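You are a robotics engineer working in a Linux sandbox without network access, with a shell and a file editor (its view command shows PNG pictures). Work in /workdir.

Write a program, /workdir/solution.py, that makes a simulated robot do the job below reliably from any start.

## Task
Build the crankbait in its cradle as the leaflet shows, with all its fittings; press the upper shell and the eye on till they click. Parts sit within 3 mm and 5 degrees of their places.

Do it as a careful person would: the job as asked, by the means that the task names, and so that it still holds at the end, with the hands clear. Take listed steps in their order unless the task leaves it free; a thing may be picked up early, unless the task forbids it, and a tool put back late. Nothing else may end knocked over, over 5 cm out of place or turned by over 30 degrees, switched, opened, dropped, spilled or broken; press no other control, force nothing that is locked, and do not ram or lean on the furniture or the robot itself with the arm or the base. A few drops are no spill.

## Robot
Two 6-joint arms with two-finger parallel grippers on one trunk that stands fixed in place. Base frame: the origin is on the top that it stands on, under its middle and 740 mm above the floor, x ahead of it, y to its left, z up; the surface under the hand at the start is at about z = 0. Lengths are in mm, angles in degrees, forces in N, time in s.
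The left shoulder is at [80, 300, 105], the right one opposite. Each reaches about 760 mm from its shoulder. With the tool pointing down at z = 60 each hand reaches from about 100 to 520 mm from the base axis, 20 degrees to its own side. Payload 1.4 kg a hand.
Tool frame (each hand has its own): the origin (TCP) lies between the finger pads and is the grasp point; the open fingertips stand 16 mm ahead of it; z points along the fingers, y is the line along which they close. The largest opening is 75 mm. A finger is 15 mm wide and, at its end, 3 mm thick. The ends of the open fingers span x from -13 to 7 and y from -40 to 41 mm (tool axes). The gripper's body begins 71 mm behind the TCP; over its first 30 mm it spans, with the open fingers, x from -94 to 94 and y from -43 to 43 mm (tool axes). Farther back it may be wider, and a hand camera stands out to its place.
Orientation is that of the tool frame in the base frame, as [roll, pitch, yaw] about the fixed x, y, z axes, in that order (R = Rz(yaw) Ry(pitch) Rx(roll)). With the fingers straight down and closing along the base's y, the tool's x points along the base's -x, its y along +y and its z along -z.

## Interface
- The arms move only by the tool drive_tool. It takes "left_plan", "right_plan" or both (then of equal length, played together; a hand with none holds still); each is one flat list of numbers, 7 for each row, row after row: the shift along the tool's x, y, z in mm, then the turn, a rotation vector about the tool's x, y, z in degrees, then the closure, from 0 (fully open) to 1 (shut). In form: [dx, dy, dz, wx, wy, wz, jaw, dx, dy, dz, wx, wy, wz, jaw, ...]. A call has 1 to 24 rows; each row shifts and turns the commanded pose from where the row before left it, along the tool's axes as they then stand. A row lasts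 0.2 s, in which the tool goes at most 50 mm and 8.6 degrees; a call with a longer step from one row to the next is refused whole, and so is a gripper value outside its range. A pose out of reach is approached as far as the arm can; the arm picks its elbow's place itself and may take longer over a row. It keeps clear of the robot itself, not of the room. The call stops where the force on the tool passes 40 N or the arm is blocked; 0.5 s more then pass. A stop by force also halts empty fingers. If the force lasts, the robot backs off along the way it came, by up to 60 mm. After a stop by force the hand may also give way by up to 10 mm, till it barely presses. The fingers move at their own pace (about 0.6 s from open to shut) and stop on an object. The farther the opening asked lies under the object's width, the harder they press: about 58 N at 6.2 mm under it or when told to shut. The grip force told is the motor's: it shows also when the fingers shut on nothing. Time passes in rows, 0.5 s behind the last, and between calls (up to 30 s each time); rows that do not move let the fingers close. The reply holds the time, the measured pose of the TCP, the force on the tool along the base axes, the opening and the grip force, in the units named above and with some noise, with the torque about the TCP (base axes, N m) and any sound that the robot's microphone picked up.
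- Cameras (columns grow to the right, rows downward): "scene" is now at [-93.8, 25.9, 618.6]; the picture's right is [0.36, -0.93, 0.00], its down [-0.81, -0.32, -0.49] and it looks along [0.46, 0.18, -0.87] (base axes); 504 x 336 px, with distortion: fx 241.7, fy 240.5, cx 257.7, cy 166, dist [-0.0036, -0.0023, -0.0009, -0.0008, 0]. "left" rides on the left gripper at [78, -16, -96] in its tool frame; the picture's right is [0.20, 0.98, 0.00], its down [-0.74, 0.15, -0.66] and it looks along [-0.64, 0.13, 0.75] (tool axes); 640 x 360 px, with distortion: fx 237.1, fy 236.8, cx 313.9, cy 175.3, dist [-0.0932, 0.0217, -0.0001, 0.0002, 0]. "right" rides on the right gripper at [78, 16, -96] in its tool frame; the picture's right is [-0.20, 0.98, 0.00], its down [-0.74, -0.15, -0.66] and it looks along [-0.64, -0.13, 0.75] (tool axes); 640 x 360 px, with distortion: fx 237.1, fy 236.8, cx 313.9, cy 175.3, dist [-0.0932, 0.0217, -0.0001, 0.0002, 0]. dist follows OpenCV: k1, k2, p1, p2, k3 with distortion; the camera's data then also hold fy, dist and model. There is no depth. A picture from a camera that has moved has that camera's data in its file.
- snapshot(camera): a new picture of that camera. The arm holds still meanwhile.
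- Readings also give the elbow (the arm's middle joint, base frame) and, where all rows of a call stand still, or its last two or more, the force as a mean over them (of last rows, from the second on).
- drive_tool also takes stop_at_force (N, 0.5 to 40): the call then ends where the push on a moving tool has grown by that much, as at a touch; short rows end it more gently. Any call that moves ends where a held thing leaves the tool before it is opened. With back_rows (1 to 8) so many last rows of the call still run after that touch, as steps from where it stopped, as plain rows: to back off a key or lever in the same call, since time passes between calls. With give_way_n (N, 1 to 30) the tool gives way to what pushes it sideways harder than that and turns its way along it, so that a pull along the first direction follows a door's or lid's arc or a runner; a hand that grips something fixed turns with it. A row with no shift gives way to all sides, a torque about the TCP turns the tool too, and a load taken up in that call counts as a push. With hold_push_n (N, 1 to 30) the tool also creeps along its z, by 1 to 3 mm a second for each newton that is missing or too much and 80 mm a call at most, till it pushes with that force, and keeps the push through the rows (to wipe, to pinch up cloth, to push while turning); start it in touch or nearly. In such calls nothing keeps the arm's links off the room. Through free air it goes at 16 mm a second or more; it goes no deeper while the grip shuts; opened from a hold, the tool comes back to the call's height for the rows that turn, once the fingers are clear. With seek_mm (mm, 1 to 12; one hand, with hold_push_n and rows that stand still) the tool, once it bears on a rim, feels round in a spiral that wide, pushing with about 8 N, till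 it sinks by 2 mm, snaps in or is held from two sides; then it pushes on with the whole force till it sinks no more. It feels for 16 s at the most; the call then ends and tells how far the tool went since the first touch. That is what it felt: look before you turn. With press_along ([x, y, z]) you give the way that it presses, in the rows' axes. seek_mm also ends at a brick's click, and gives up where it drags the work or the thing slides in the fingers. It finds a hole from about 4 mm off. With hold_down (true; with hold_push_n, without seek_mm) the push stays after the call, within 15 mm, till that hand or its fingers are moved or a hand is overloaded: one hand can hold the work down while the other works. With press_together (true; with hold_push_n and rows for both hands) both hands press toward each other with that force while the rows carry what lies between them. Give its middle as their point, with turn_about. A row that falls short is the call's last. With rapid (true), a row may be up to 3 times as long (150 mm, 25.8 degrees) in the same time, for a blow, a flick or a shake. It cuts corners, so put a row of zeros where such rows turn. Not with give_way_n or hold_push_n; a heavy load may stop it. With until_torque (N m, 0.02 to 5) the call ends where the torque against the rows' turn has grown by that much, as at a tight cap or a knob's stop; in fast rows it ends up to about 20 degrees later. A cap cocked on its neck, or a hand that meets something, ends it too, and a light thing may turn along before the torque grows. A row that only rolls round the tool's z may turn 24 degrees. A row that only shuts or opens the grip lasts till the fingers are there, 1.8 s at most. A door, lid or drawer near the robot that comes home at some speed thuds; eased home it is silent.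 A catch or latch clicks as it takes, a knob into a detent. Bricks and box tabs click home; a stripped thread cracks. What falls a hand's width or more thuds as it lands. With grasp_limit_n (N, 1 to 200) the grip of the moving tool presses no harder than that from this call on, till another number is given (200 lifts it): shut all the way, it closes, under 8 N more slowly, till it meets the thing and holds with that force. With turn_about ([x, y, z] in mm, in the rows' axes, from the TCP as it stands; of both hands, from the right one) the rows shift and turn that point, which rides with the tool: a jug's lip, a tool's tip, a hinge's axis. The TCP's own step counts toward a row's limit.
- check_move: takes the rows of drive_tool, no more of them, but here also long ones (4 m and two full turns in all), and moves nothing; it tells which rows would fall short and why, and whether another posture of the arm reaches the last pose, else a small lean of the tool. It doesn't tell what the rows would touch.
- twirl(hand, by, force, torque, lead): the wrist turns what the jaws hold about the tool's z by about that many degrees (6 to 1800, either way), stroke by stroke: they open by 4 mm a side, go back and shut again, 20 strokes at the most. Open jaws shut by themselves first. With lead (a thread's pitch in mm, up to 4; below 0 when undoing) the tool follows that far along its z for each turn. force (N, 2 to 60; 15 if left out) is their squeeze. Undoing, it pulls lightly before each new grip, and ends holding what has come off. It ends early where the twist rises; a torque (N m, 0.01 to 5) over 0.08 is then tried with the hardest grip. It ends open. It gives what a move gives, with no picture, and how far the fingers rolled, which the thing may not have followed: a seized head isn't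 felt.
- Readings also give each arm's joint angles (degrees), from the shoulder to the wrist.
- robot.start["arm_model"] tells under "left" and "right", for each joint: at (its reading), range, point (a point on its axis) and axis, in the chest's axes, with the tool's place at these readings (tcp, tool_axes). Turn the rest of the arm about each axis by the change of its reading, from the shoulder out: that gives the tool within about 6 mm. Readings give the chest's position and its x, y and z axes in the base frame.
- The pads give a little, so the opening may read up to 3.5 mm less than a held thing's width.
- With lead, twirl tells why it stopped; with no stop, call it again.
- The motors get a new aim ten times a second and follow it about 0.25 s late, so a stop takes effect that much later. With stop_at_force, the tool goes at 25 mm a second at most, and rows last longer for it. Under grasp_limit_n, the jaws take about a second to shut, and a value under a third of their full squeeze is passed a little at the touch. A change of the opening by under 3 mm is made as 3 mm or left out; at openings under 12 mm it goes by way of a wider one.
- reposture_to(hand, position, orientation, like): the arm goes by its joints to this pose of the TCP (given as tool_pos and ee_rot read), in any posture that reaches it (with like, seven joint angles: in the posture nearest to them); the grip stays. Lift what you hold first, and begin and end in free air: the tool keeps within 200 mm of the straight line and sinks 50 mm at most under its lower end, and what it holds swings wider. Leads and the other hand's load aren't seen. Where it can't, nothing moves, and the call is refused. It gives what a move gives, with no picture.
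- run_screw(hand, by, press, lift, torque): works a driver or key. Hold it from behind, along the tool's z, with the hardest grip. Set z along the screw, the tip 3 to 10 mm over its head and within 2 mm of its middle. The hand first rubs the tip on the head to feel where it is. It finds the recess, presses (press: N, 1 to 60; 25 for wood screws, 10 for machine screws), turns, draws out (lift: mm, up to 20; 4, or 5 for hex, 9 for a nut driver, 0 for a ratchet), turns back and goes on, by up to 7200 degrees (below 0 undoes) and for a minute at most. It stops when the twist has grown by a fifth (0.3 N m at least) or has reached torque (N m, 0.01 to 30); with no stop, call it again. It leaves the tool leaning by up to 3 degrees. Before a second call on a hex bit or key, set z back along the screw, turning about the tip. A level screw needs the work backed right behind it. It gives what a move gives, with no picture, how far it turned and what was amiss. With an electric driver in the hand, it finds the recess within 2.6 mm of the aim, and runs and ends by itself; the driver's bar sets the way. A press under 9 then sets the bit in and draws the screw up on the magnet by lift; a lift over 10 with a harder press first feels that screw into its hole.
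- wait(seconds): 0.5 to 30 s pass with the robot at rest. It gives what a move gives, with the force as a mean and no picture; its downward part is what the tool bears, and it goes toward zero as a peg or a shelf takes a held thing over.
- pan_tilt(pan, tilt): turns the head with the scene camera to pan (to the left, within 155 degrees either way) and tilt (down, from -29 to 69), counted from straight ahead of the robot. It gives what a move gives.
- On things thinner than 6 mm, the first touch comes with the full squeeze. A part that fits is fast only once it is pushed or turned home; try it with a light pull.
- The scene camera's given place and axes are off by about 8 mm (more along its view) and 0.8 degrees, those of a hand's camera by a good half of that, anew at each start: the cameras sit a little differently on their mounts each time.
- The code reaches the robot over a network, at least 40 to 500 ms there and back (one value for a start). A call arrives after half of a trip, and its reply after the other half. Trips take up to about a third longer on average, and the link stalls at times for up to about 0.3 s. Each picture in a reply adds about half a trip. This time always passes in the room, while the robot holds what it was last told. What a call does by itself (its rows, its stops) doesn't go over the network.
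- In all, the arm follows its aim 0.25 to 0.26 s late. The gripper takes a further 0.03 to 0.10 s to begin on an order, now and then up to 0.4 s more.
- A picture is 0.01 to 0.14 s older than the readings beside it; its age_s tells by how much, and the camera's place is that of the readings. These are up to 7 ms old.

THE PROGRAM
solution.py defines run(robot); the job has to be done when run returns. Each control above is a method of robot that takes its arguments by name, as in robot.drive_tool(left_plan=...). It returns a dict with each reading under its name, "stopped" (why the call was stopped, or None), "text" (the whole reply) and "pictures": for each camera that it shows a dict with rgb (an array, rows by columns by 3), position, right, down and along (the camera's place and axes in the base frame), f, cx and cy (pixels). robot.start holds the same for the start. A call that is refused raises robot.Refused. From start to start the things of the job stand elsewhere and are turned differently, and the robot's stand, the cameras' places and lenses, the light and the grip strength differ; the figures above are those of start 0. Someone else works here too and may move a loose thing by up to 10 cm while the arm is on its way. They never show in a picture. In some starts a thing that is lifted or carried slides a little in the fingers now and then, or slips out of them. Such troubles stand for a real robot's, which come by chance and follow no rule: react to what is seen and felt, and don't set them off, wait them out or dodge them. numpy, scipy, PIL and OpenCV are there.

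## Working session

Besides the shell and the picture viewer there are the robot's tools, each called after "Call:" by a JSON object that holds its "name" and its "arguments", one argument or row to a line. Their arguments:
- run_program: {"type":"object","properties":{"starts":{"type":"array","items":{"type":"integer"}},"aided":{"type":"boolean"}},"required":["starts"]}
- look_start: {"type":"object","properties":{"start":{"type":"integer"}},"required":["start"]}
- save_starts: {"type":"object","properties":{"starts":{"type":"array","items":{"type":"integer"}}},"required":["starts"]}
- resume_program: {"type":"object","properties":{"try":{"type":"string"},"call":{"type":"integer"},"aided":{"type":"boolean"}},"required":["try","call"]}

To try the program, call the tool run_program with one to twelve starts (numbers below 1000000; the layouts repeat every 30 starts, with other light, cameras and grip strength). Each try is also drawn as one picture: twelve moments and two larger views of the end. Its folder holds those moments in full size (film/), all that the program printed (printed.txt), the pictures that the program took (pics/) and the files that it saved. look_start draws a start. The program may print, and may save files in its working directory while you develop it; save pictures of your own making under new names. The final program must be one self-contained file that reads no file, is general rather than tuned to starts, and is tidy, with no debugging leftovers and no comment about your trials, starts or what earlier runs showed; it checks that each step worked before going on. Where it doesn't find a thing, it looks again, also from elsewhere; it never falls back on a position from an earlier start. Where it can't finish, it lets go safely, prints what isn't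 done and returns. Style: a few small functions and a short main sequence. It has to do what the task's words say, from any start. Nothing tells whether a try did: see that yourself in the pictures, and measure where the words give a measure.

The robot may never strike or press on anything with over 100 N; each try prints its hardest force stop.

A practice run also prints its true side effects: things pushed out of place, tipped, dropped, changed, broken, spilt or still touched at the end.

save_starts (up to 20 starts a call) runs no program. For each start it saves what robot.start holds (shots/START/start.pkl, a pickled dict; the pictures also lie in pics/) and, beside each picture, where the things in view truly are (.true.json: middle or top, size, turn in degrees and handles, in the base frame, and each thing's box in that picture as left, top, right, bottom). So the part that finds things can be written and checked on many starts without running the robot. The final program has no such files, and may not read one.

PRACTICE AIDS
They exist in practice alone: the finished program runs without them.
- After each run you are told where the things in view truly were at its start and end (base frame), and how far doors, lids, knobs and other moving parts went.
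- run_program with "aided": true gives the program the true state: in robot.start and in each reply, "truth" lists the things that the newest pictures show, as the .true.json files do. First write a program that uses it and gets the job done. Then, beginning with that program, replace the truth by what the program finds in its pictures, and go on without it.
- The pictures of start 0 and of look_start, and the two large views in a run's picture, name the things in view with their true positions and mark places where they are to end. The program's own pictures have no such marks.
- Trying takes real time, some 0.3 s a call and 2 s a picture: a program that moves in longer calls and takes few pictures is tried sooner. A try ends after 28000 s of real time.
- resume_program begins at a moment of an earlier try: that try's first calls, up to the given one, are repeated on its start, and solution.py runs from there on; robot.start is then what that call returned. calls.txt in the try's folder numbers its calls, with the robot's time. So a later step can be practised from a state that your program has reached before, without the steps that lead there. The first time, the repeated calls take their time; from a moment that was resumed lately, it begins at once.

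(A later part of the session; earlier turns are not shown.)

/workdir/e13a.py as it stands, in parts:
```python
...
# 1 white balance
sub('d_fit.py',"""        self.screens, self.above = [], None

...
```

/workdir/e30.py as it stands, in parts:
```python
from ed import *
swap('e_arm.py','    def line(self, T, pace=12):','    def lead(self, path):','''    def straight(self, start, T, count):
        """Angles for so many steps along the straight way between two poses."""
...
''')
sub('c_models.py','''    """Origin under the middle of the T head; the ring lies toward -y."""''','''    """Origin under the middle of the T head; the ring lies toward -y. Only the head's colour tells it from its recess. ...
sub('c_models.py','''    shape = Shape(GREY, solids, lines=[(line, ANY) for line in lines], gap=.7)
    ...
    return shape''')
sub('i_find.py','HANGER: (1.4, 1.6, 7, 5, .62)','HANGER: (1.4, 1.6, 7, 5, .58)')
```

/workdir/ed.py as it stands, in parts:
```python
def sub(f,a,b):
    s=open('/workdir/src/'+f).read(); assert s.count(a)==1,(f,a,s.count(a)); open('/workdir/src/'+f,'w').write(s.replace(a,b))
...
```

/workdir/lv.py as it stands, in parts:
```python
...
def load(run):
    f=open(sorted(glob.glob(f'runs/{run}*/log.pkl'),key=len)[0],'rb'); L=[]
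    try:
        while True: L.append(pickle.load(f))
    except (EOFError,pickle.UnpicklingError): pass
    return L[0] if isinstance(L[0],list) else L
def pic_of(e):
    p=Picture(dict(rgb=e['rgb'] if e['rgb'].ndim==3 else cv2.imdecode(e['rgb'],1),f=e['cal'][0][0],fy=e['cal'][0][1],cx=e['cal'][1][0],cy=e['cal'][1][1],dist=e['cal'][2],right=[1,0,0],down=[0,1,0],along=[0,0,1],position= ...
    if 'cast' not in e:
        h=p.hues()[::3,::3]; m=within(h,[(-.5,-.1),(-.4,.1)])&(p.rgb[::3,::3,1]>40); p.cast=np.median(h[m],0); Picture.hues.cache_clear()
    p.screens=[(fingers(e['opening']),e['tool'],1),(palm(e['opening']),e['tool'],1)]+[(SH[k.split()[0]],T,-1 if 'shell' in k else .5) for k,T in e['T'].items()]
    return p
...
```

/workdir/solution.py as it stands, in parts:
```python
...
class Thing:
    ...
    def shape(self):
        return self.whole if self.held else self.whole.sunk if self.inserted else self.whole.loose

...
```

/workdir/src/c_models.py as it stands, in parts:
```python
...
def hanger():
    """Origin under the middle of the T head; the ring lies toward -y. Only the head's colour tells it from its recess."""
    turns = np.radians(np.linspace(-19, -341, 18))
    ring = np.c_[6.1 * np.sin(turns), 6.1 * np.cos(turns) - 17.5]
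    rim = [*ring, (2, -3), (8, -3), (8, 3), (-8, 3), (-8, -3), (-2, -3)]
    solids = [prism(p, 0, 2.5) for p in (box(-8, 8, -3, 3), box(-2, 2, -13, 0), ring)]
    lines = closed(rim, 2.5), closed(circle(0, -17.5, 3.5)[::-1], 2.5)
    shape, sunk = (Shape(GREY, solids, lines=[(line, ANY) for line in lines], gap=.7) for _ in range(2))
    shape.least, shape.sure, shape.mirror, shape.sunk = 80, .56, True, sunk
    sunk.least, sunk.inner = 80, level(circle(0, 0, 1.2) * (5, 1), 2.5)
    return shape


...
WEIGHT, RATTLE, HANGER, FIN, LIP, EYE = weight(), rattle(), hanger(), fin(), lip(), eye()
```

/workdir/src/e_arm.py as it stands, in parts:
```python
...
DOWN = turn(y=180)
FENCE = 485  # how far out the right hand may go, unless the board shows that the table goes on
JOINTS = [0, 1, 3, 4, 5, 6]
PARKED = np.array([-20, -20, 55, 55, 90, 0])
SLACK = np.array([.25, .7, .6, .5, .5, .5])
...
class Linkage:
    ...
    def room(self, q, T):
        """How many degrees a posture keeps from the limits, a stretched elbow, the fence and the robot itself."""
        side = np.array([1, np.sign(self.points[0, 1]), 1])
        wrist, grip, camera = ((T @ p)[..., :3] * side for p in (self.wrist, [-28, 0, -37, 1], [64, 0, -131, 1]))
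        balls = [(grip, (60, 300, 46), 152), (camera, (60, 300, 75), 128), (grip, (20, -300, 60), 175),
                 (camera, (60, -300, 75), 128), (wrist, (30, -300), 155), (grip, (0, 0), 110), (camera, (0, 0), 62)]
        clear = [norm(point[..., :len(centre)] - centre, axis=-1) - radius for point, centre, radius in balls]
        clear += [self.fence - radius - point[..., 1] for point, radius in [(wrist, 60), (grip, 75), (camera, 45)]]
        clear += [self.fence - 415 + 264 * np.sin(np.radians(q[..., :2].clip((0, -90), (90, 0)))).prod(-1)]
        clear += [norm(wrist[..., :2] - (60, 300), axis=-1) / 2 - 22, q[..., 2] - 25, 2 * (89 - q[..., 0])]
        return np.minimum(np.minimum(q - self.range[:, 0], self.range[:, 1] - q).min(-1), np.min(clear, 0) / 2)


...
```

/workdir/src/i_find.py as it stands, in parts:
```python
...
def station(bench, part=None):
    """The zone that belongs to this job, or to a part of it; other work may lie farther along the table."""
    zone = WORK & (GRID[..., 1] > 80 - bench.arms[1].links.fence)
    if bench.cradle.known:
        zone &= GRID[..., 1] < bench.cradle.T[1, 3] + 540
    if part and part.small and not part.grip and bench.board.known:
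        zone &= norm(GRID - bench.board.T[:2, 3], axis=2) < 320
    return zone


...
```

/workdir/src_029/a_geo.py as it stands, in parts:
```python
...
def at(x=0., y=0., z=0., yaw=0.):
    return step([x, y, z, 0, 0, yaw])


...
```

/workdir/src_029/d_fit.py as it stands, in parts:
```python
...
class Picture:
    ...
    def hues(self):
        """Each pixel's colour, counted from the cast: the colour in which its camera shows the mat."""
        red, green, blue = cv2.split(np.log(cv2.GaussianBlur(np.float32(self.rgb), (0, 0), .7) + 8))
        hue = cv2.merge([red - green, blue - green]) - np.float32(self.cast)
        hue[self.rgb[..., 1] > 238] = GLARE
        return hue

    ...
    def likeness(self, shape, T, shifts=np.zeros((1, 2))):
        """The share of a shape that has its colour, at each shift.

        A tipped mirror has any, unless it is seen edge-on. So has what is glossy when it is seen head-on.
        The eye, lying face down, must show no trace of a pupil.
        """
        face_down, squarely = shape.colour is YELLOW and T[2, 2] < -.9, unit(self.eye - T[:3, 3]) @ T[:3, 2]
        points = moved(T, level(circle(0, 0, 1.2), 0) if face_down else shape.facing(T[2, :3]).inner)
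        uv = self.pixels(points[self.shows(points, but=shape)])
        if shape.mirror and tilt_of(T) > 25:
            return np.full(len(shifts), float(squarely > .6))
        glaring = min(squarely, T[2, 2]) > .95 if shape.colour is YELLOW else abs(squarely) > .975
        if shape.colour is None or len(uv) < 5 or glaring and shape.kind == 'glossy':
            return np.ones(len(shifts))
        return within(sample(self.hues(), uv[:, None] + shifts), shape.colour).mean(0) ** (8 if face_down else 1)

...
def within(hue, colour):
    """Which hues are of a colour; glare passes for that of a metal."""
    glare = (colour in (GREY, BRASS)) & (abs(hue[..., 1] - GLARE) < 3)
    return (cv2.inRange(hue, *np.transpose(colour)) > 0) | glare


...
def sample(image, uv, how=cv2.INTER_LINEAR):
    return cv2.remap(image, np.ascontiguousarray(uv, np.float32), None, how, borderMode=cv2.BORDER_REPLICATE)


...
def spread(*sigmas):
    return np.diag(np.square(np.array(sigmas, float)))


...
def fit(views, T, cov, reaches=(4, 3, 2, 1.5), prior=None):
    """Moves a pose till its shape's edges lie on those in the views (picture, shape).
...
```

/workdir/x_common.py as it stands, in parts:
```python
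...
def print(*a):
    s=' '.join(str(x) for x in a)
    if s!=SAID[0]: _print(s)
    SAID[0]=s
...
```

```bash
cd /workdir && cat > e31.py <<'EOF'
from ed import *
sub('e_arm.py','FENCE = 485 ','FENCE = 445 ')
sub('e_arm.py','PARKED = np.array([-20,','PARKED = np.array([-17,')
sub('e_arm.py','self.fence - 415 + 264','self.fence - 375 + 264')
sub('i_find.py','> 80 - bench.arms[1].links.fence','> 40 - bench.arms[1].links.fence')
EOF
python e31.py; cat runs/029_start156/printed.txt | cut -c1-400; python lv.py 029_start156 0 700 q | cut -c1-150 | head -60
```

```text
#74 lower shell; seat- seat- #151 weight 1; #188 weight 2; #219 rattle 1; the right arm was stopped on its way; trying again
#261 rattle 2; #298 hanger 1; #321 hanger 2; #344 lip; #367 fin; #395 upper shell; aside work- work- work- aside #477 lower shell; #481 weight 1; #485 weight 2; #489 rattle 1; #493 rattle 2; #497 hanger 1; #501 hanger 2; #507 lip; seat- seat- #551 fin; #555 upper shell;   #596  heard: snap
#597 eye;   #633  heard: snap
#635 cpu 318 rss ['292']
  >> work_in True [-1.4  0.2  2.5] q [ 29.   6. 119.  56.  89. -11.]
  >> seated False
  >> seated False
  >> work_in True [-0.4 -0.6 -0.2] q [ 31.  23. 101.  67.  91.  -8.]
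  >> seated True
  >> work_in True [ 0.6 -0.4  1.6] q [ 16.  20. 105.  69.  81.  36.]
  >> seated True
  >> work_in True [ 0.3 -0.5  2.4] q [ 41.  22. 101.  70. 100. -42.]
  >> seated True
  >> work_in True [0.6 0.  1.3] q [ 35.  28.  92.  72.  93. -19.]
  >> seated True
  >> work_in True [ 0.5 -0.2  2.3] q [32. 28. 89. 69. 90. -7.]
  >> seated True
  >> hook_in True [ 0.7  0.7 -0.2] q [ 36.   4. 124.  53.  99. -94.]
  >> seated True
  >> hook_in True [0.5 0.7 0.1] q [ 33.  13. 113.  56.  92. -97.]
  >> seated True
  >> hook_in True [-1.   0.7 -0. ] q [  4. -10. 136.  53.  79. 100.]
  >> seated True
  >> hook_in True [-0.8  0.5  3.2] q [33. 42. 68. 72. 89. -8.]
  >> seated True
  >> set_down 
  >> work_in False [-2.7  0.5  9.8] q [ 31.  21. 100.  71.  91.  -9.]
  >> work_in False [-3.2 -0.   9.6] q [31. 21. 99. 71. 92. -9.]
  >> work_in False [-1.8  0.2  9.8] q [ 31.  21. 100.  71.  92.  -9.]
  >> set_down 
  >> seated True
  >> seated True
  >> seated True
  >> seated True
  >> seated True
  >> seated True
  >> seated True
  >> seated False
  >> seated False
  >> hook_in True [-0.6  0.8 -0.9] q [  3. -10. 137.  53.  78. 100.]
  >> seated True
  >> seated True
  >> work_in True [-0.6  1.8  0.6] q [ 31.  22. 100.  69.  91.  -9.]
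  >> seated True
  >> press True (0, 0)
  >> work_in True [-0.5  0.4  3.5] q [ 10. -13. 135.  57.  79. 106.]
  >> seated True
  >> press True (0, 0)
```

View /workdir/runs/029_start156/film.png

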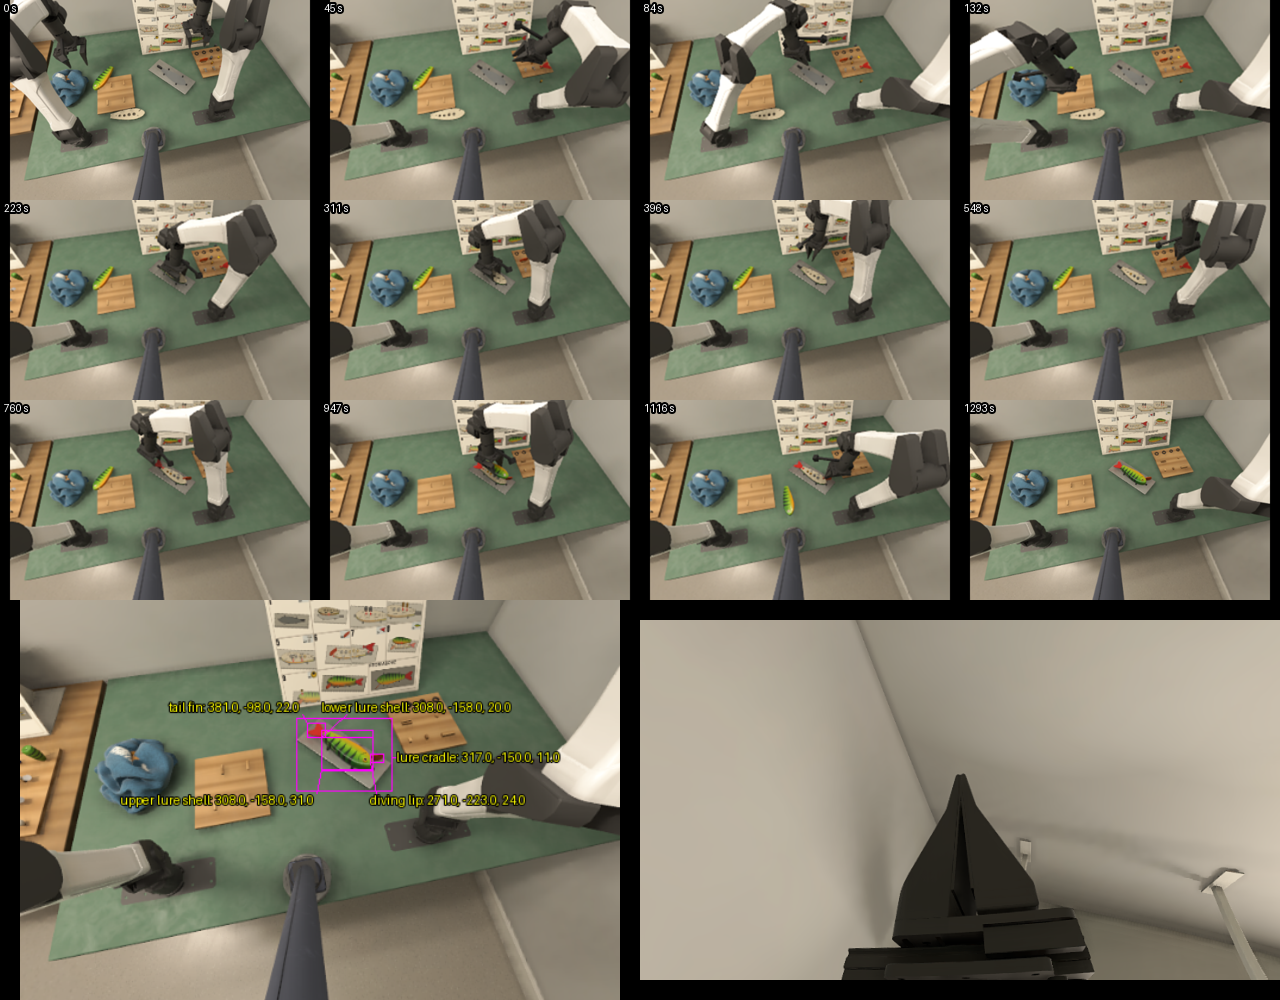

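```bash
cd /workdir && python lv.py 029_start156 425 470 c | cut -c1-200 | head -70; python lv.py 029_start156 432 464 vw >/dev/null; cp v/a.png v/b.png;  python lv.py 029_start156 618 635 v | cut -c1-200
```

```text
     #425 drive_tool right 1 t 870.0 [303.5, -392.5, 544.8] F [0.3, 0.2, 1.4] open 65.9 0.1 
     #426 drive_tool left 19 t 874.7 [308.2, 386.8, 541.5] F [0.1, -2.1, -3.1] open 64.8 0.0 
     #427 drive_tool right 20 t 879.5 [188.3, -1.5, 67.8] F [1.7, 1.2, 1.5] open 65.9 0.1 
#428 upper shell refit<close_in<pick r tip [176.5   7.3  50.4] o65.9 F1.5 cbl fit [187.    2.3  -1.7] y0.4 t0.4 s0.91 n367 true [194, -2, 7] y-2 t0
     #429 drive_tool right 14 t 883.6 [180.8, -4.9, 44.4] F [-1.2, -2.4, -0.2] open 65.9 0.0 
     #430 drive_tool right 12 t 886.6 [179.4, -6.8, 41.3] F [-1.2, -1.3, -0.4] open 65.9 0.1 
#431 upper shell refit<close_in<pick r tip [168.4   1.4  23.3] o65.9 F-0.4 cbl fit [187.3   2.1  -1.2] y0.3 t0.6 s0.89 n366 true [194, -2, 7] y-2 t0
     #432 drive_tool right 7 t 889.3 [179.9, -5.1, 20.5] F [-1.0, -2.2, 0.1] open 65.9 0.2 
     #433 drive_tool right 3 t 890.5 [180.9, -4.8, 20.3] F [1.4, 0.1, 3.2] open 65.9 0.1 
     #434 drive_tool right 3 t 891.7 [180.8, -4.8, 20.4] F [1.8, -0.2, 1.8] open 65.9 0.1 
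     #435 drive_tool right 1 t 893.0 [180.7, -4.5, 20.2] F [0.0, 0.0, 1.8] open 52.5 42.6 
#436 upper shell pick<advance<advance r tip [169.6   3.    2.3] o52.5 F1.8 cbl 
     #437 drive_tool right 7 t 895.6 [181.7, -3.4, 54.7] F [0.0, 0.6, 0.0] open 52.5 42.7 
#438 upper shell track<pick<advance r tip [170.3   4.7  36.8] o52.5 F0.0 cbl fit [188.5   4.3  33.5] y-0.5 t0.4 s0.90 n346 true [195, 1, 41] y-2 t0
     #439 drive_tool right 7 t 898.6 [295.0, -168.1, 80.7] F [-1.5, -1.4, 0.1] open 52.5 42.4 
#440 upper shell track<hover<insert r tip [ 290.7 -156.2   63.8] o52.5 F0.1 cb fit [ 303.5 -143.9   61.3] y43.2 t1.7 s0.86 n346 true [306, -153, 69] y41 t1
     #441 drive_tool right 13 t 902.4 [296.7, -174.7, 55.1] F [-1.0, -0.6, -0.7] open 52.5 43.0 
#442 upper shell track<watch<line_up r tip [ 293.2 -163.4   37.9] o52.5 F-0.7 cb fit [ 306.  -151.2   35.4] y43.0 t0.5 s0.86 n350 true [309, -161, 43] y41 t1
     #443 drive_tool right 12 t 905.8 [297.0, -172.8, 57.9] F [0.3, -0.6, -1.0] open 52.5 42.3 
#444 upper shell track<watch<line_up r tip [ 293.5 -162.    40.6] o52.5 F-1.0 cb fit [ 306.2 -149.9   38.2] y42.7 t0.3 s0.87 n349 true [309, -159, 46] y41 t0
     #445 drive_tool right 5 t 907.9 [296.9, -172.4, 54.0] F [1.4, -0.3, -0.6] open 52.5 42.7 
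     #446 drive_tool right 12 t 910.9 [294.7, -174.1, 52.7] F [-0.9, -0.2, 0.8] open 52.5 42.8 
#447 upper shell track<watch<work_in r tip [ 291.1 -163.4   35.7] o52.5 F0.8 cb fit [ 303.8 -151.3   33.2] y43.0 t0.2 s0.82 n349 true [306, -161, 41] y41 t0
  >> work_in False [-2.7  0.5  9.8] q [ 31.  21. 100.  71.  91.  -9.]
     #448 drive_tool right 2 t 913.1 [294.3, -174.0, 53.5] F [-1.5, -1.1, -0.6] open 52.5 43.1 
     #449 drive_tool right 7 t 915.1 [296.5, -172.6, 89.9] F [0.7, 0.1, -1.2] open 52.5 42.9 
     #450 drive_tool right 1 t 916.1 [299.8, -170.3, 86.4] F [0.9, 0.4, 0.5] open 52.5 42.5 
#451 upper shell track<hover<insert r tip [ 296.4 -159.6   69.4] o52.5 F0.5 cb fit [ 309.  -147.6   67.4] y42.8 t0.5 s0.86 n349 true [312, -157, 75] y41 t1
     #452 drive_tool right 14 t 920.1 [296.3, -171.5, 57.7] F [-0.2, 0.0, -1.7] open 52.5 42.6 
#453 upper shell track<watch<line_up r tip [ 292.6 -160.3   40.7] o52.5 F-1.7 cb fit [ 305.3 -148.2   38.2] y43.2 t0.2 s0.85 n347 true [308, -158, 46] y41 t1
     #454 drive_tool right 12 t 923.7 [297.3, -172.3, 57.5] F [1.3, -0.7, -0.9] open 52.5 42.5 
#455 upper shell track<watch<line_up r tip [ 294.1 -161.6   40.3] o52.5 F-0.9 cb fit [ 306.9 -149.5   37.9] y42.8 t0.0 s0.86 n348 true [310, -159, 46] y41 t1
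     #456 drive_tool right 5 t 925.9 [296.5, -172.5, 53.4] F [0.6, -0.6, 0.2] open 52.5 42.3 
     #457 drive_tool right 12 t 928.9 [295.4, -174.2, 52.4] F [0.0, 0.4, 1.1] open 52.5 42.6 
#458 upper shell track<watch<work_in r tip [ 291.7 -163.6   35.3] o52.5 F1.1 cb fit [ 304.5 -151.4   32.6] y43.1 t0.7 s0.85 n350 true [307, -161, 40] y41 t1
  >> work_in False [-3.2 -0.   9.6] q [31. 21. 99. 71. 92. -9.]
     #459 drive_tool right 2 t 930.7 [294.5, -174.8, 53.0] F [2.1, 1.1, -0.5] open 52.5 42.4 
     #460 drive_tool right 7 t 932.7 [295.4, -174.7, 89.0] F [0.1, -0.7, -0.5] open 52.5 42.7 
     #461 drive_tool right 1 t 933.6 [299.8, -171.3, 83.2] F [1.3, 1.1, 0.9] open 52.5 42.5 
#462 upper shell track<hover<insert r tip [ 296.2 -160.7   66.5] o52.5 F0.9 cb fit [ 308.8 -148.7   64.5] y43.0 t0.6 s0.87 n347 true [312, -158, 72] y41 t1
     #463 drive_tool right 14 t 937.5 [296.2, -172.8, 57.1] F [0.8, -0.1, -0.4] open 52.5 42.9 
#464 upper shell track<watch<line_up r tip [ 293.2 -162.1   40. ] o52.5 F-0.4 cb fit [ 305.9 -150.    37.6] y42.9 t0.3 s0.85 n349 true [309, -159, 45] y41 t1
     #465 drive_tool right 5 t 939.9 [296.7, -173.1, 54.2] F [0.3, 1.1, -0.9] open 52.5 42.4 
     #466 drive_tool right 12 t 942.9 [295.2, -173.7, 52.7] F [-1.3, -0.6, 1.6] open 52.5 42.2 
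#467 upper shell track<watch<work_in r tip [ 291.9 -163.1   35.8] o52.5 F1.6 cb fit [ 304.7 -150.8   33.2] y43.2 t0.4 s0.84 n350 true [307, -160, 41] y41 t1
  >> work_in False [-1.8  0.2  9.8] q [ 31.  21. 100.  71.  92.  -9.]
     #468 drive_tool right 2 t 944.8 [295.4, -174.5, 52.9] F [0.0, 1.2, 0.6] open 52.5 42.5 
     #469 drive_tool right 7 t 946.8 [296.2, -174.3, 90.3] F [0.1, -0.4, -1.0] open 52.5 42.6 
     #470 drive_tool right 7 t 955.8 [189.4, -11.7, 44.5] F [0.5, -0.6, 0.4] open 52.5 42.8 
#619 eye watch<work_in<g r tip [ 257.5 -182.8   40.2] o10.7 F0.9 cbu 
  >> work_in True [-0.5  0.4  3.5] q [ 10. -13. 135.  57.  79. 106.]
#624 eye view<seated<g r tip [ 255.3 -212.8   68.9] o22.6 F-1.7 cbu 
#626 eye view<seated<g r tip [ 274.7 -179.2   73.6] o22.6 F-2.1 cbu fit [ 256.8 -186.1   36.6] y41.3 t7.4 s0.67 n210 true [259, -192, 41] y-91 t0
  >> seated True
#629 eye hover<press<g r tip [ 252.2 -185.1   78.3] o0.0 F-1.2 cb 
#630 eye press<g<<genexpr> r tip [ 252.3 -185.    78.3] o0.0 F-1.2 cb 
#632 eye push_home<press<g r tip [ 252.5 -185.2   51.9] o0.0 F-0.1 cb 
  >> press True (0, 0)
```

View /workdir/v/b.png

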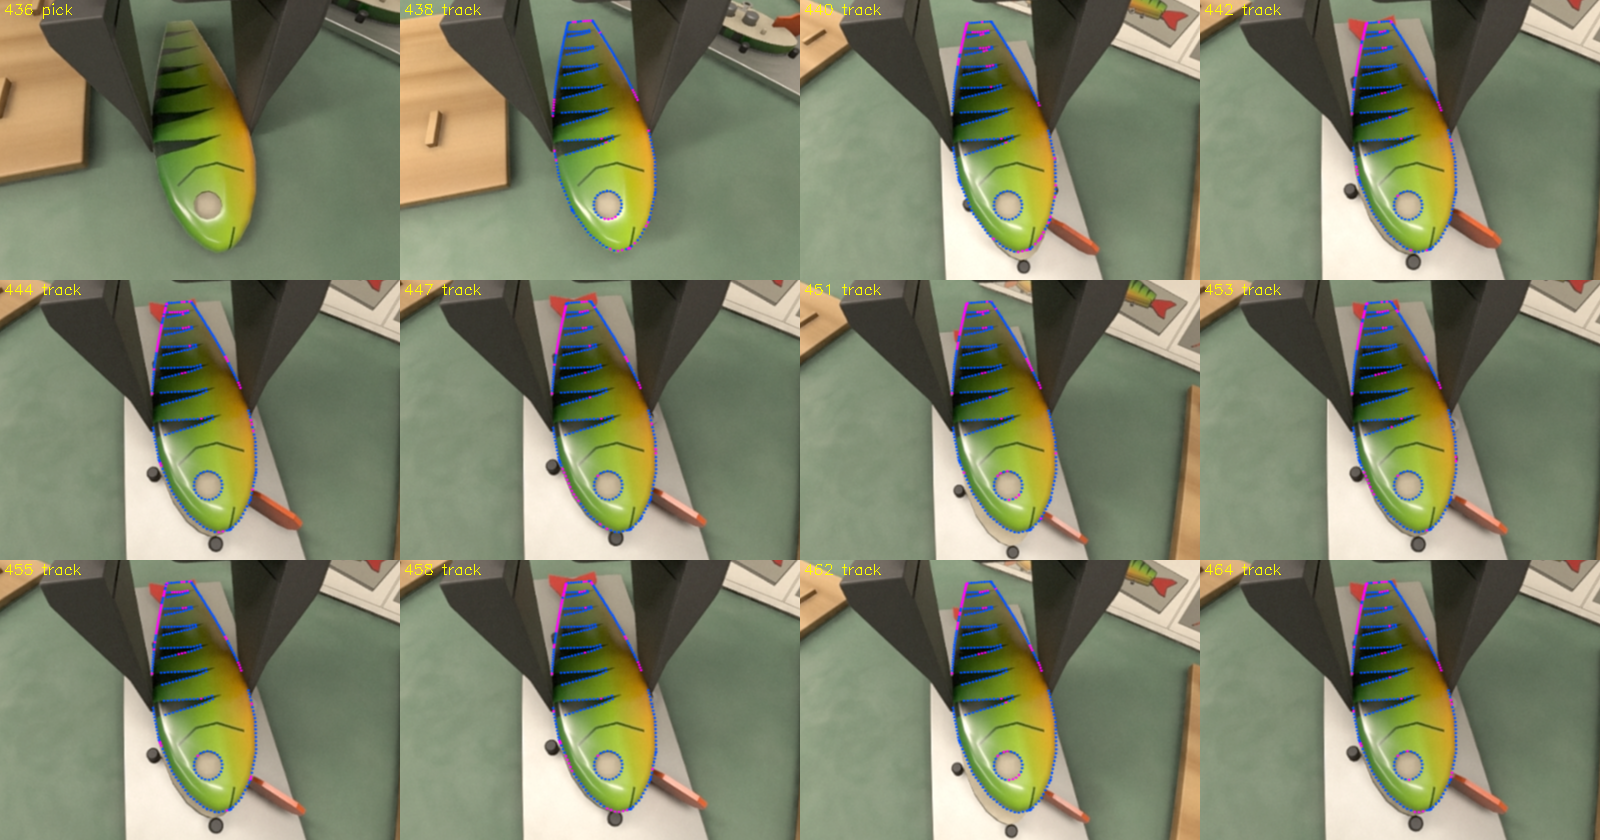

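```bash
cd /workdir && cat > t41.py <<'EOF'
from lv import *
np.set_printoptions(precision=0,suppress=True,linewidth=220)
for d in sorted(glob.glob('runs/02[789]_start*')):
    try: L=load(d[5:])
    except Exception: continue
    for e in L[1:]:
        if e['kind']=='drive_tool' and 'out of reach' in e['r']['text']:
            side='left' if 'left_plan' in e['kw'] else 'right'
            print(d[5:],e['n'],e['tag'],e['where'],side,len(e['kw'][side+'_plan'])//7,np.array(e['r'][side+'_joint angles']),np.array(e['r'][side+'_tool_pos']),[l[:200] for l in e['r']['text'].split('\n') if 'out of reach' in l])
EOF
python t41.py | head -30; for s in 127 159 164; do cut -c1-500 runs/029_start$s/printed.txt; done
```

```text
028_start123 153 weight 2 swing<travel right 24 [-58. -31.   0. 131.  80.  92.   1.] [ 105. -383.  109.] ["right hand out of reach, approached as far as the arm can: row 19 (row 19: the arm would meet the robot's body; short by 5.0 mm and 7.0 degrees)"]
028_start127 537 eye swing<travel left 21 [ 28. -16.   0. 133.  75.  87.  -1.] [148. 245.  76.] ["left hand out of reach, approached as far as the arm can: row 18 (row 18: the arm would meet the robot's body; short by 3.0 mm and 7.0 degrees)"]
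028_start127 562 eye swing<travel left 11 [ -9. -12.   0. 131.  70.  81.  -8.] [188. 300.  67.] ["left hand out of reach, approached as far as the arm can: row 5 (row 5: the arm would meet the robot's body; short by 3.0 mm and 4.0 degrees)"]
028_start127 572 eye swing<travel left 7 [-12. -12.   0. 133.  70.  84.  -0.] [180. 308.  62.] ["left hand out of reach, approached as far as the arm can: row 4 (row 4: the arm would meet the robot's body; short by 8.0 mm and 7.0 degrees)"]
028_start127 655 eye swing<travel left 11 [ 15. -15.   0. 131.  74.  86.  -4.] [168. 262.  76.] ["left hand out of reach, approached as far as the arm can: row 8 (row 8: the arm would meet the robot's body; short by 1.0 mm and 5.0 degrees)"]
028_start127 670 eye swing<travel left 7 [-12. -13.   0. 132.  71.  84.  -2.] [180. 310.  68.] ["left hand out of reach, approached as far as the arm can: row 4 (row 4: the arm would meet the robot's body; short by 7.0 mm and 6.0 degrees)"]
028_start130 101 lower shell move<descend left 7 [ 37. -34.   0. 155.  50.  72. 110.] [134. 130.  35.] ["left hand out of reach, approached as far as the arm can: row 4 (row 4: the arm would meet the robot's body; short by 4.0 mm and 0.0 degrees)"]
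028_start130 102 lower shell move<descend left 5 [ 37. -34.   0. 155.  50.  72. 110.] [134. 130.  35.] ["left hand out of reach, approached as far as the arm can: row 1 (row 1: the arm would meet the robot's body; short by 8.0 mm and 1.0 degrees)"]
028_start130 103 lower shell move<descend left 6 [ 37. -34.   0. 155.  50.  72. 110.] [134. 130.  35.] ["left hand out of reach, approached as far as the arm can: row 1 (row 1: the arm would meet the robot's body; short by 8.0 mm and 1.0 degrees)"]
029_start156 222 rattle 1 swing<travel right 24 [-10. -16.   0. 132.  68. 107.  -1.] [ 181. -372.   75.] ["right hand out of reach, approached as far as the arm can: row 14 (row 14: the arm would meet the robot's body; short by 1.0 mm and 7.0 degrees)"]
029_start159 67 lower shell swing<travel left 20 [ -6. -33.   0. 132.  69.  82. -16.] [196. 303. 103.] ["left hand out of reach, approached as far as the arm can: row 4 (row 4: the arm would meet the robot's body; short by 4.0 mm and 7.0 degrees)"]
#57 lower shell; #89 weight 1; #131 weight 2; #175 rattle 1; aside #234 rattle 2; #272 hanger 1; #303 hanger 2; hook- hook- the right arm does not reach there; trying again
aside #387 lip; #411 fin; #440 upper shell; work-   #492  heard: snap
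#493 eye;   #537  heard: snap
#539 cpu 222 rss ['294']
#59 lower shell; the left arm was stopped on its way; trying again
#98 weight 1; #136 weight 2; #174 rattle 1; #211 rattle 2; #248 hanger 1; #272 hanger 2; #302 lip; #332 fin; hook- #368 upper shell;   #414  heard: snap
#415 eye; pres-   #467  heard: snap
#469 cpu 196 rss ['243']
#60 lower shell; #96 weight 1; aside #154 weight 2; #192 rattle 1; #228 rattle 2; rake no hand can move the rattle 2; trying again
aside let_down aside #347 hanger 1; #371 hanger 2; #398 lip; #424 fin; #451 upper shell;   #493  heard: snap
#494 eye; work- work- work- aside #553 upper shell; #553 eye;   #593  heard: snap
#595 cpu 288 rss ['326']
```

```bash
cd /workdir && cat dev.py | head -20; python - <<'EOF'
from ed import *
sub('c_models.py','''    """Origin under the middle of the T head; the ring lies toward -y. Only the head's colour tells it from its recess."""''','''    """Origin under the middle of the T head, the ring toward -y. The head's colour tells it from an empty recess."""''')
EOF
awk 'length>120{print FILENAME": "FNR}' src/*.py; ./mk.sh; cat > t42.py <<'EOF'
from lv import *
np.set_printoptions(precision=2,suppress=True)
rows=pickle.load(open('hseat.pkl','rb'))
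res=[]
for d,tag,txt,es,f,t in rows:
    for kind in (0,1):
        if kind and (tag[-1]=='2' or es[0]['n']>490): continue
        views=[]
        for e in es[-2:]:
            p=pic_of(e); p.screens=[(HANGER.sunk if s is HANGER else s,T,m) for s,T,m in p.screens]; views.append((p,HANGER.sunk))
        goal=f[4]@at(43,4.5,0) if kind else f[4]
        found=fit(views,goal,spread(1.5,1.5,2,4,4,3))
        res.append((bool(kind or (d=='029_start131' and tag[-1]=='1')),round(float(found.score),2),d,tag,round(float(f[2]),2)))
print('full',sorted(r[1:] for r in res if not r[0])[:6])
print('empty',sorted(r[1:] for r in res if r[0])[-6:])
EOF
python t42.py; (timeout 400 python sm.py 22 | tail -5 | cut -c1-300) & (timeout 400 python sm.py 17 | tail -5| cut -c1-300); wait
```

```text
import glob,pickle,sys,os
for _f in sorted(glob.glob('/workdir/src/[a-y]_*.py')): exec(compile(open(_f).read(),_f,'exec'))
wrap=lambda a:(a+180)%360-180
from ld import snaps
from scipy.optimize import least_squares
from mont import mont
np.set_printoptions(precision=2,suppress=True,linewidth=160)
def draw(pic,items,scale=2,crop=None,gamma=1,dots=True):
    im=(255*(pic.rgb/255)**gamma).astype(np.uint8)[...,::-1]
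    im=cv2.resize(np.ascontiguousarray(im),None,fx=scale,fy=scale,interpolation=cv2.INTER_CUBIC)
    for k,(shape,T) in enumerate(items):
        _,uv,n,t=pic.edges(shape,T)
        if len(uv)==0: continue
        off,tr=find_edges(pic.image(shape.kind),uv,n,t,1.5)
        for u,o,w in zip(uv,off,tr):
            q=((u+.5)*scale-.5)
            cv2.circle(im,(int(q[0]*16),int(q[1]*16)),10,(255,80,0) if w>.3 and abs(o)<.6 else (255,0,255),-1,cv2.LINE_AA,4)
    if crop is not None:
        c,w,h=crop; im=cv2.getRectSubPix(im,(int(w*scale),int(h*scale)),(float(round(c[0]*scale)),float(round(c[1]*scale))))
    return np.ascontiguousarray(im[::-1,::-1])
full [(0.63, '028_start130', 'hanger 2', 0.63), (0.66, '025_start32', 'hanger 2', 0.66), (0.67, '027_start119', 'hanger 2', 0.67), (0.67, '027_start98', 'hanger 1', 0.67), (0.68, '027_start118', 'hanger 1', 0.68), (0.68, '029_start168', 'hanger 1', 0.68)]
empty [(0.0, '029_start172', 'hanger 1', 0.81), (0.0, '029_start173', 'hanger 1', 0.82), (0.0, '029_start179', 'hanger 1', 0.72), (0.38, '029_start131', 'hanger 1', 0.55), (0.38, '029_start131', 'hanger 1', 0.62), (0.5, '029_start131', 'hanger 1', 0.55)]
lower shell; lower shell; weight 1; weight 1; weight 2; weight 2; rattle 1; rattle 1; lower shell; rattle 1; rattle 1; rattle 2; rattle 2; hanger 1; hanger 1; hanger 2; rp0.0 hanger 2; lip; rp0.0 lip; fin; rp0.0 fin; upper shell; rp0.0 rp0.0 upper shell; eye; rp0.0 eye; rp0.0 
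 17 250 fence 771.0 parked room 12.775022952505822 [ 310.02 -376.28  544.37]
lower shell; lower shell; weight 1; weight 1; weight 2; weight 2; rattle 1; rattle 1; lower shell; rattle 1; rattle 1; rattle 2; rattle 2; hanger 1; hanger 1; hanger 2; rp0.0 hanger 2; lip; rp0.0 lip; fin; rp0.0 fin; upper shell; rp0.0 upper shell; upper shell; eye; rp0.0 eye; rp0.0 
 22 263 fence 445 parked room 2.2176115435463544 [ 309.89 -376.38  544.11]
```

```bash
cd /workdir && python - <<'EOF'
from ed import *
sub('d_fit.py','''        return within(sample(self.hues(), uv[:, None] + shifts), shape.colour).mean(0) ** (8 if face_down else 1)''','''        share = within(sample(self.hues(), uv[:, None] + shifts), shape.colour).mean(0)
        return share ** (8 if face_down or shape is HANGER.sunk else 1)''')
sub('d_fit.py','''The eye, lying face down, must show no trace of a pupil.''','''The eye, lying face down, must show no trace of a pupil, and a hanger in its recess none of the shell.''')
EOF
awk 'length>120{print FILENAME": "FNR}' src/*.py; python t42.py; ./mk.sh; cat mk.sh; head -40 solution.py; grep -n "print\|open(" solution.py; python -c "import solution"
```

```text
full [(0.63, '028_start130', 'hanger 2', 0.63), (0.66, '025_start32', 'hanger 2', 0.66), (0.67, '027_start119', 'hanger 2', 0.67), (0.67, '027_start98', 'hanger 1', 0.67), (0.68, '027_start118', 'hanger 1', 0.68), (0.68, '029_start168', 'hanger 1', 0.68)]
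empty [(0.0, '029_start167', 'hanger 1', 0.9), (0.0, '029_start168', 'hanger 1', 0.68), (0.0, '029_start169', 'hanger 1', 0.72), (0.0, '029_start172', 'hanger 1', 0.81), (0.0, '029_start173', 'hanger 1', 0.82), (0.0, '029_start179', 'hanger 1', 0.72)]
#!/bin/bash
# mk.sh exp.py : experiment build; mk.sh : final build
if [ -n "$1" ]; then cat src/[a-z]_*.py x_common.py "$@" > solution.py; else cat src/[a-z]_*.py > solution.py; fi
python3 -c "import ast;ast.parse(open('solution.py').read())"
python3 chk.py
"""Builds the crankbait in its cradle, in the order of the leaflet.

Every thing is found by fitting its drawn shape to the edges in a hand camera's
picture. The arms are steered by those fits, since their own readings are off by
more than the half millimetre of play that the fittings have.
Lengths are in mm, angles in degrees; poses are 4 x 4 matrices.
"""
import contextlib
import functools
import itertools

import cv2
import numpy as np
from scipy.linalg import block_diag
from scipy.ndimage import gaussian_filter1d
from scipy.spatial import ConvexHull
from scipy.spatial.transform import Rotation

norm = np.linalg.norm
UP = np.array([0., 0., 1.])


class Trouble(Exception):
    """A step did not work."""


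# ---------------------------------------------------------------- poses

def step(v):
    """The pose made of a shift v[:3] and a rotation vector v[3:]."""
    T = np.eye(4)
    T[:3, :3] = cv2.Rodrigues(np.radians(np.array(v[3:], float)))[0]
    T[:3, 3] = v[:3]
    return T


def unstep(T):
    return np.r_[T[:3, 3], Rotation.from_matrix(T[:3, :3]).as_rotvec(degrees=True)]


2064:            print(f'{trouble}; trying again')
2089:        print(f'Stopped: {trouble}. Not done:', ', '.join(part.name for part in bench.parts if not part.placed))
```

```bash
cd /workdir && rm -rf src_030 && cp -r src src_030 && cp solution.py sol_030.py && tail -3 runs/029_start156/calls.txt | cut -c1-300; ls runs/029_start156/pics | wc -l
```

```text
633 1287.3 s drive_tool
634 1289.4 s drive_tool
635 1293.4 s drive_tool
504
```

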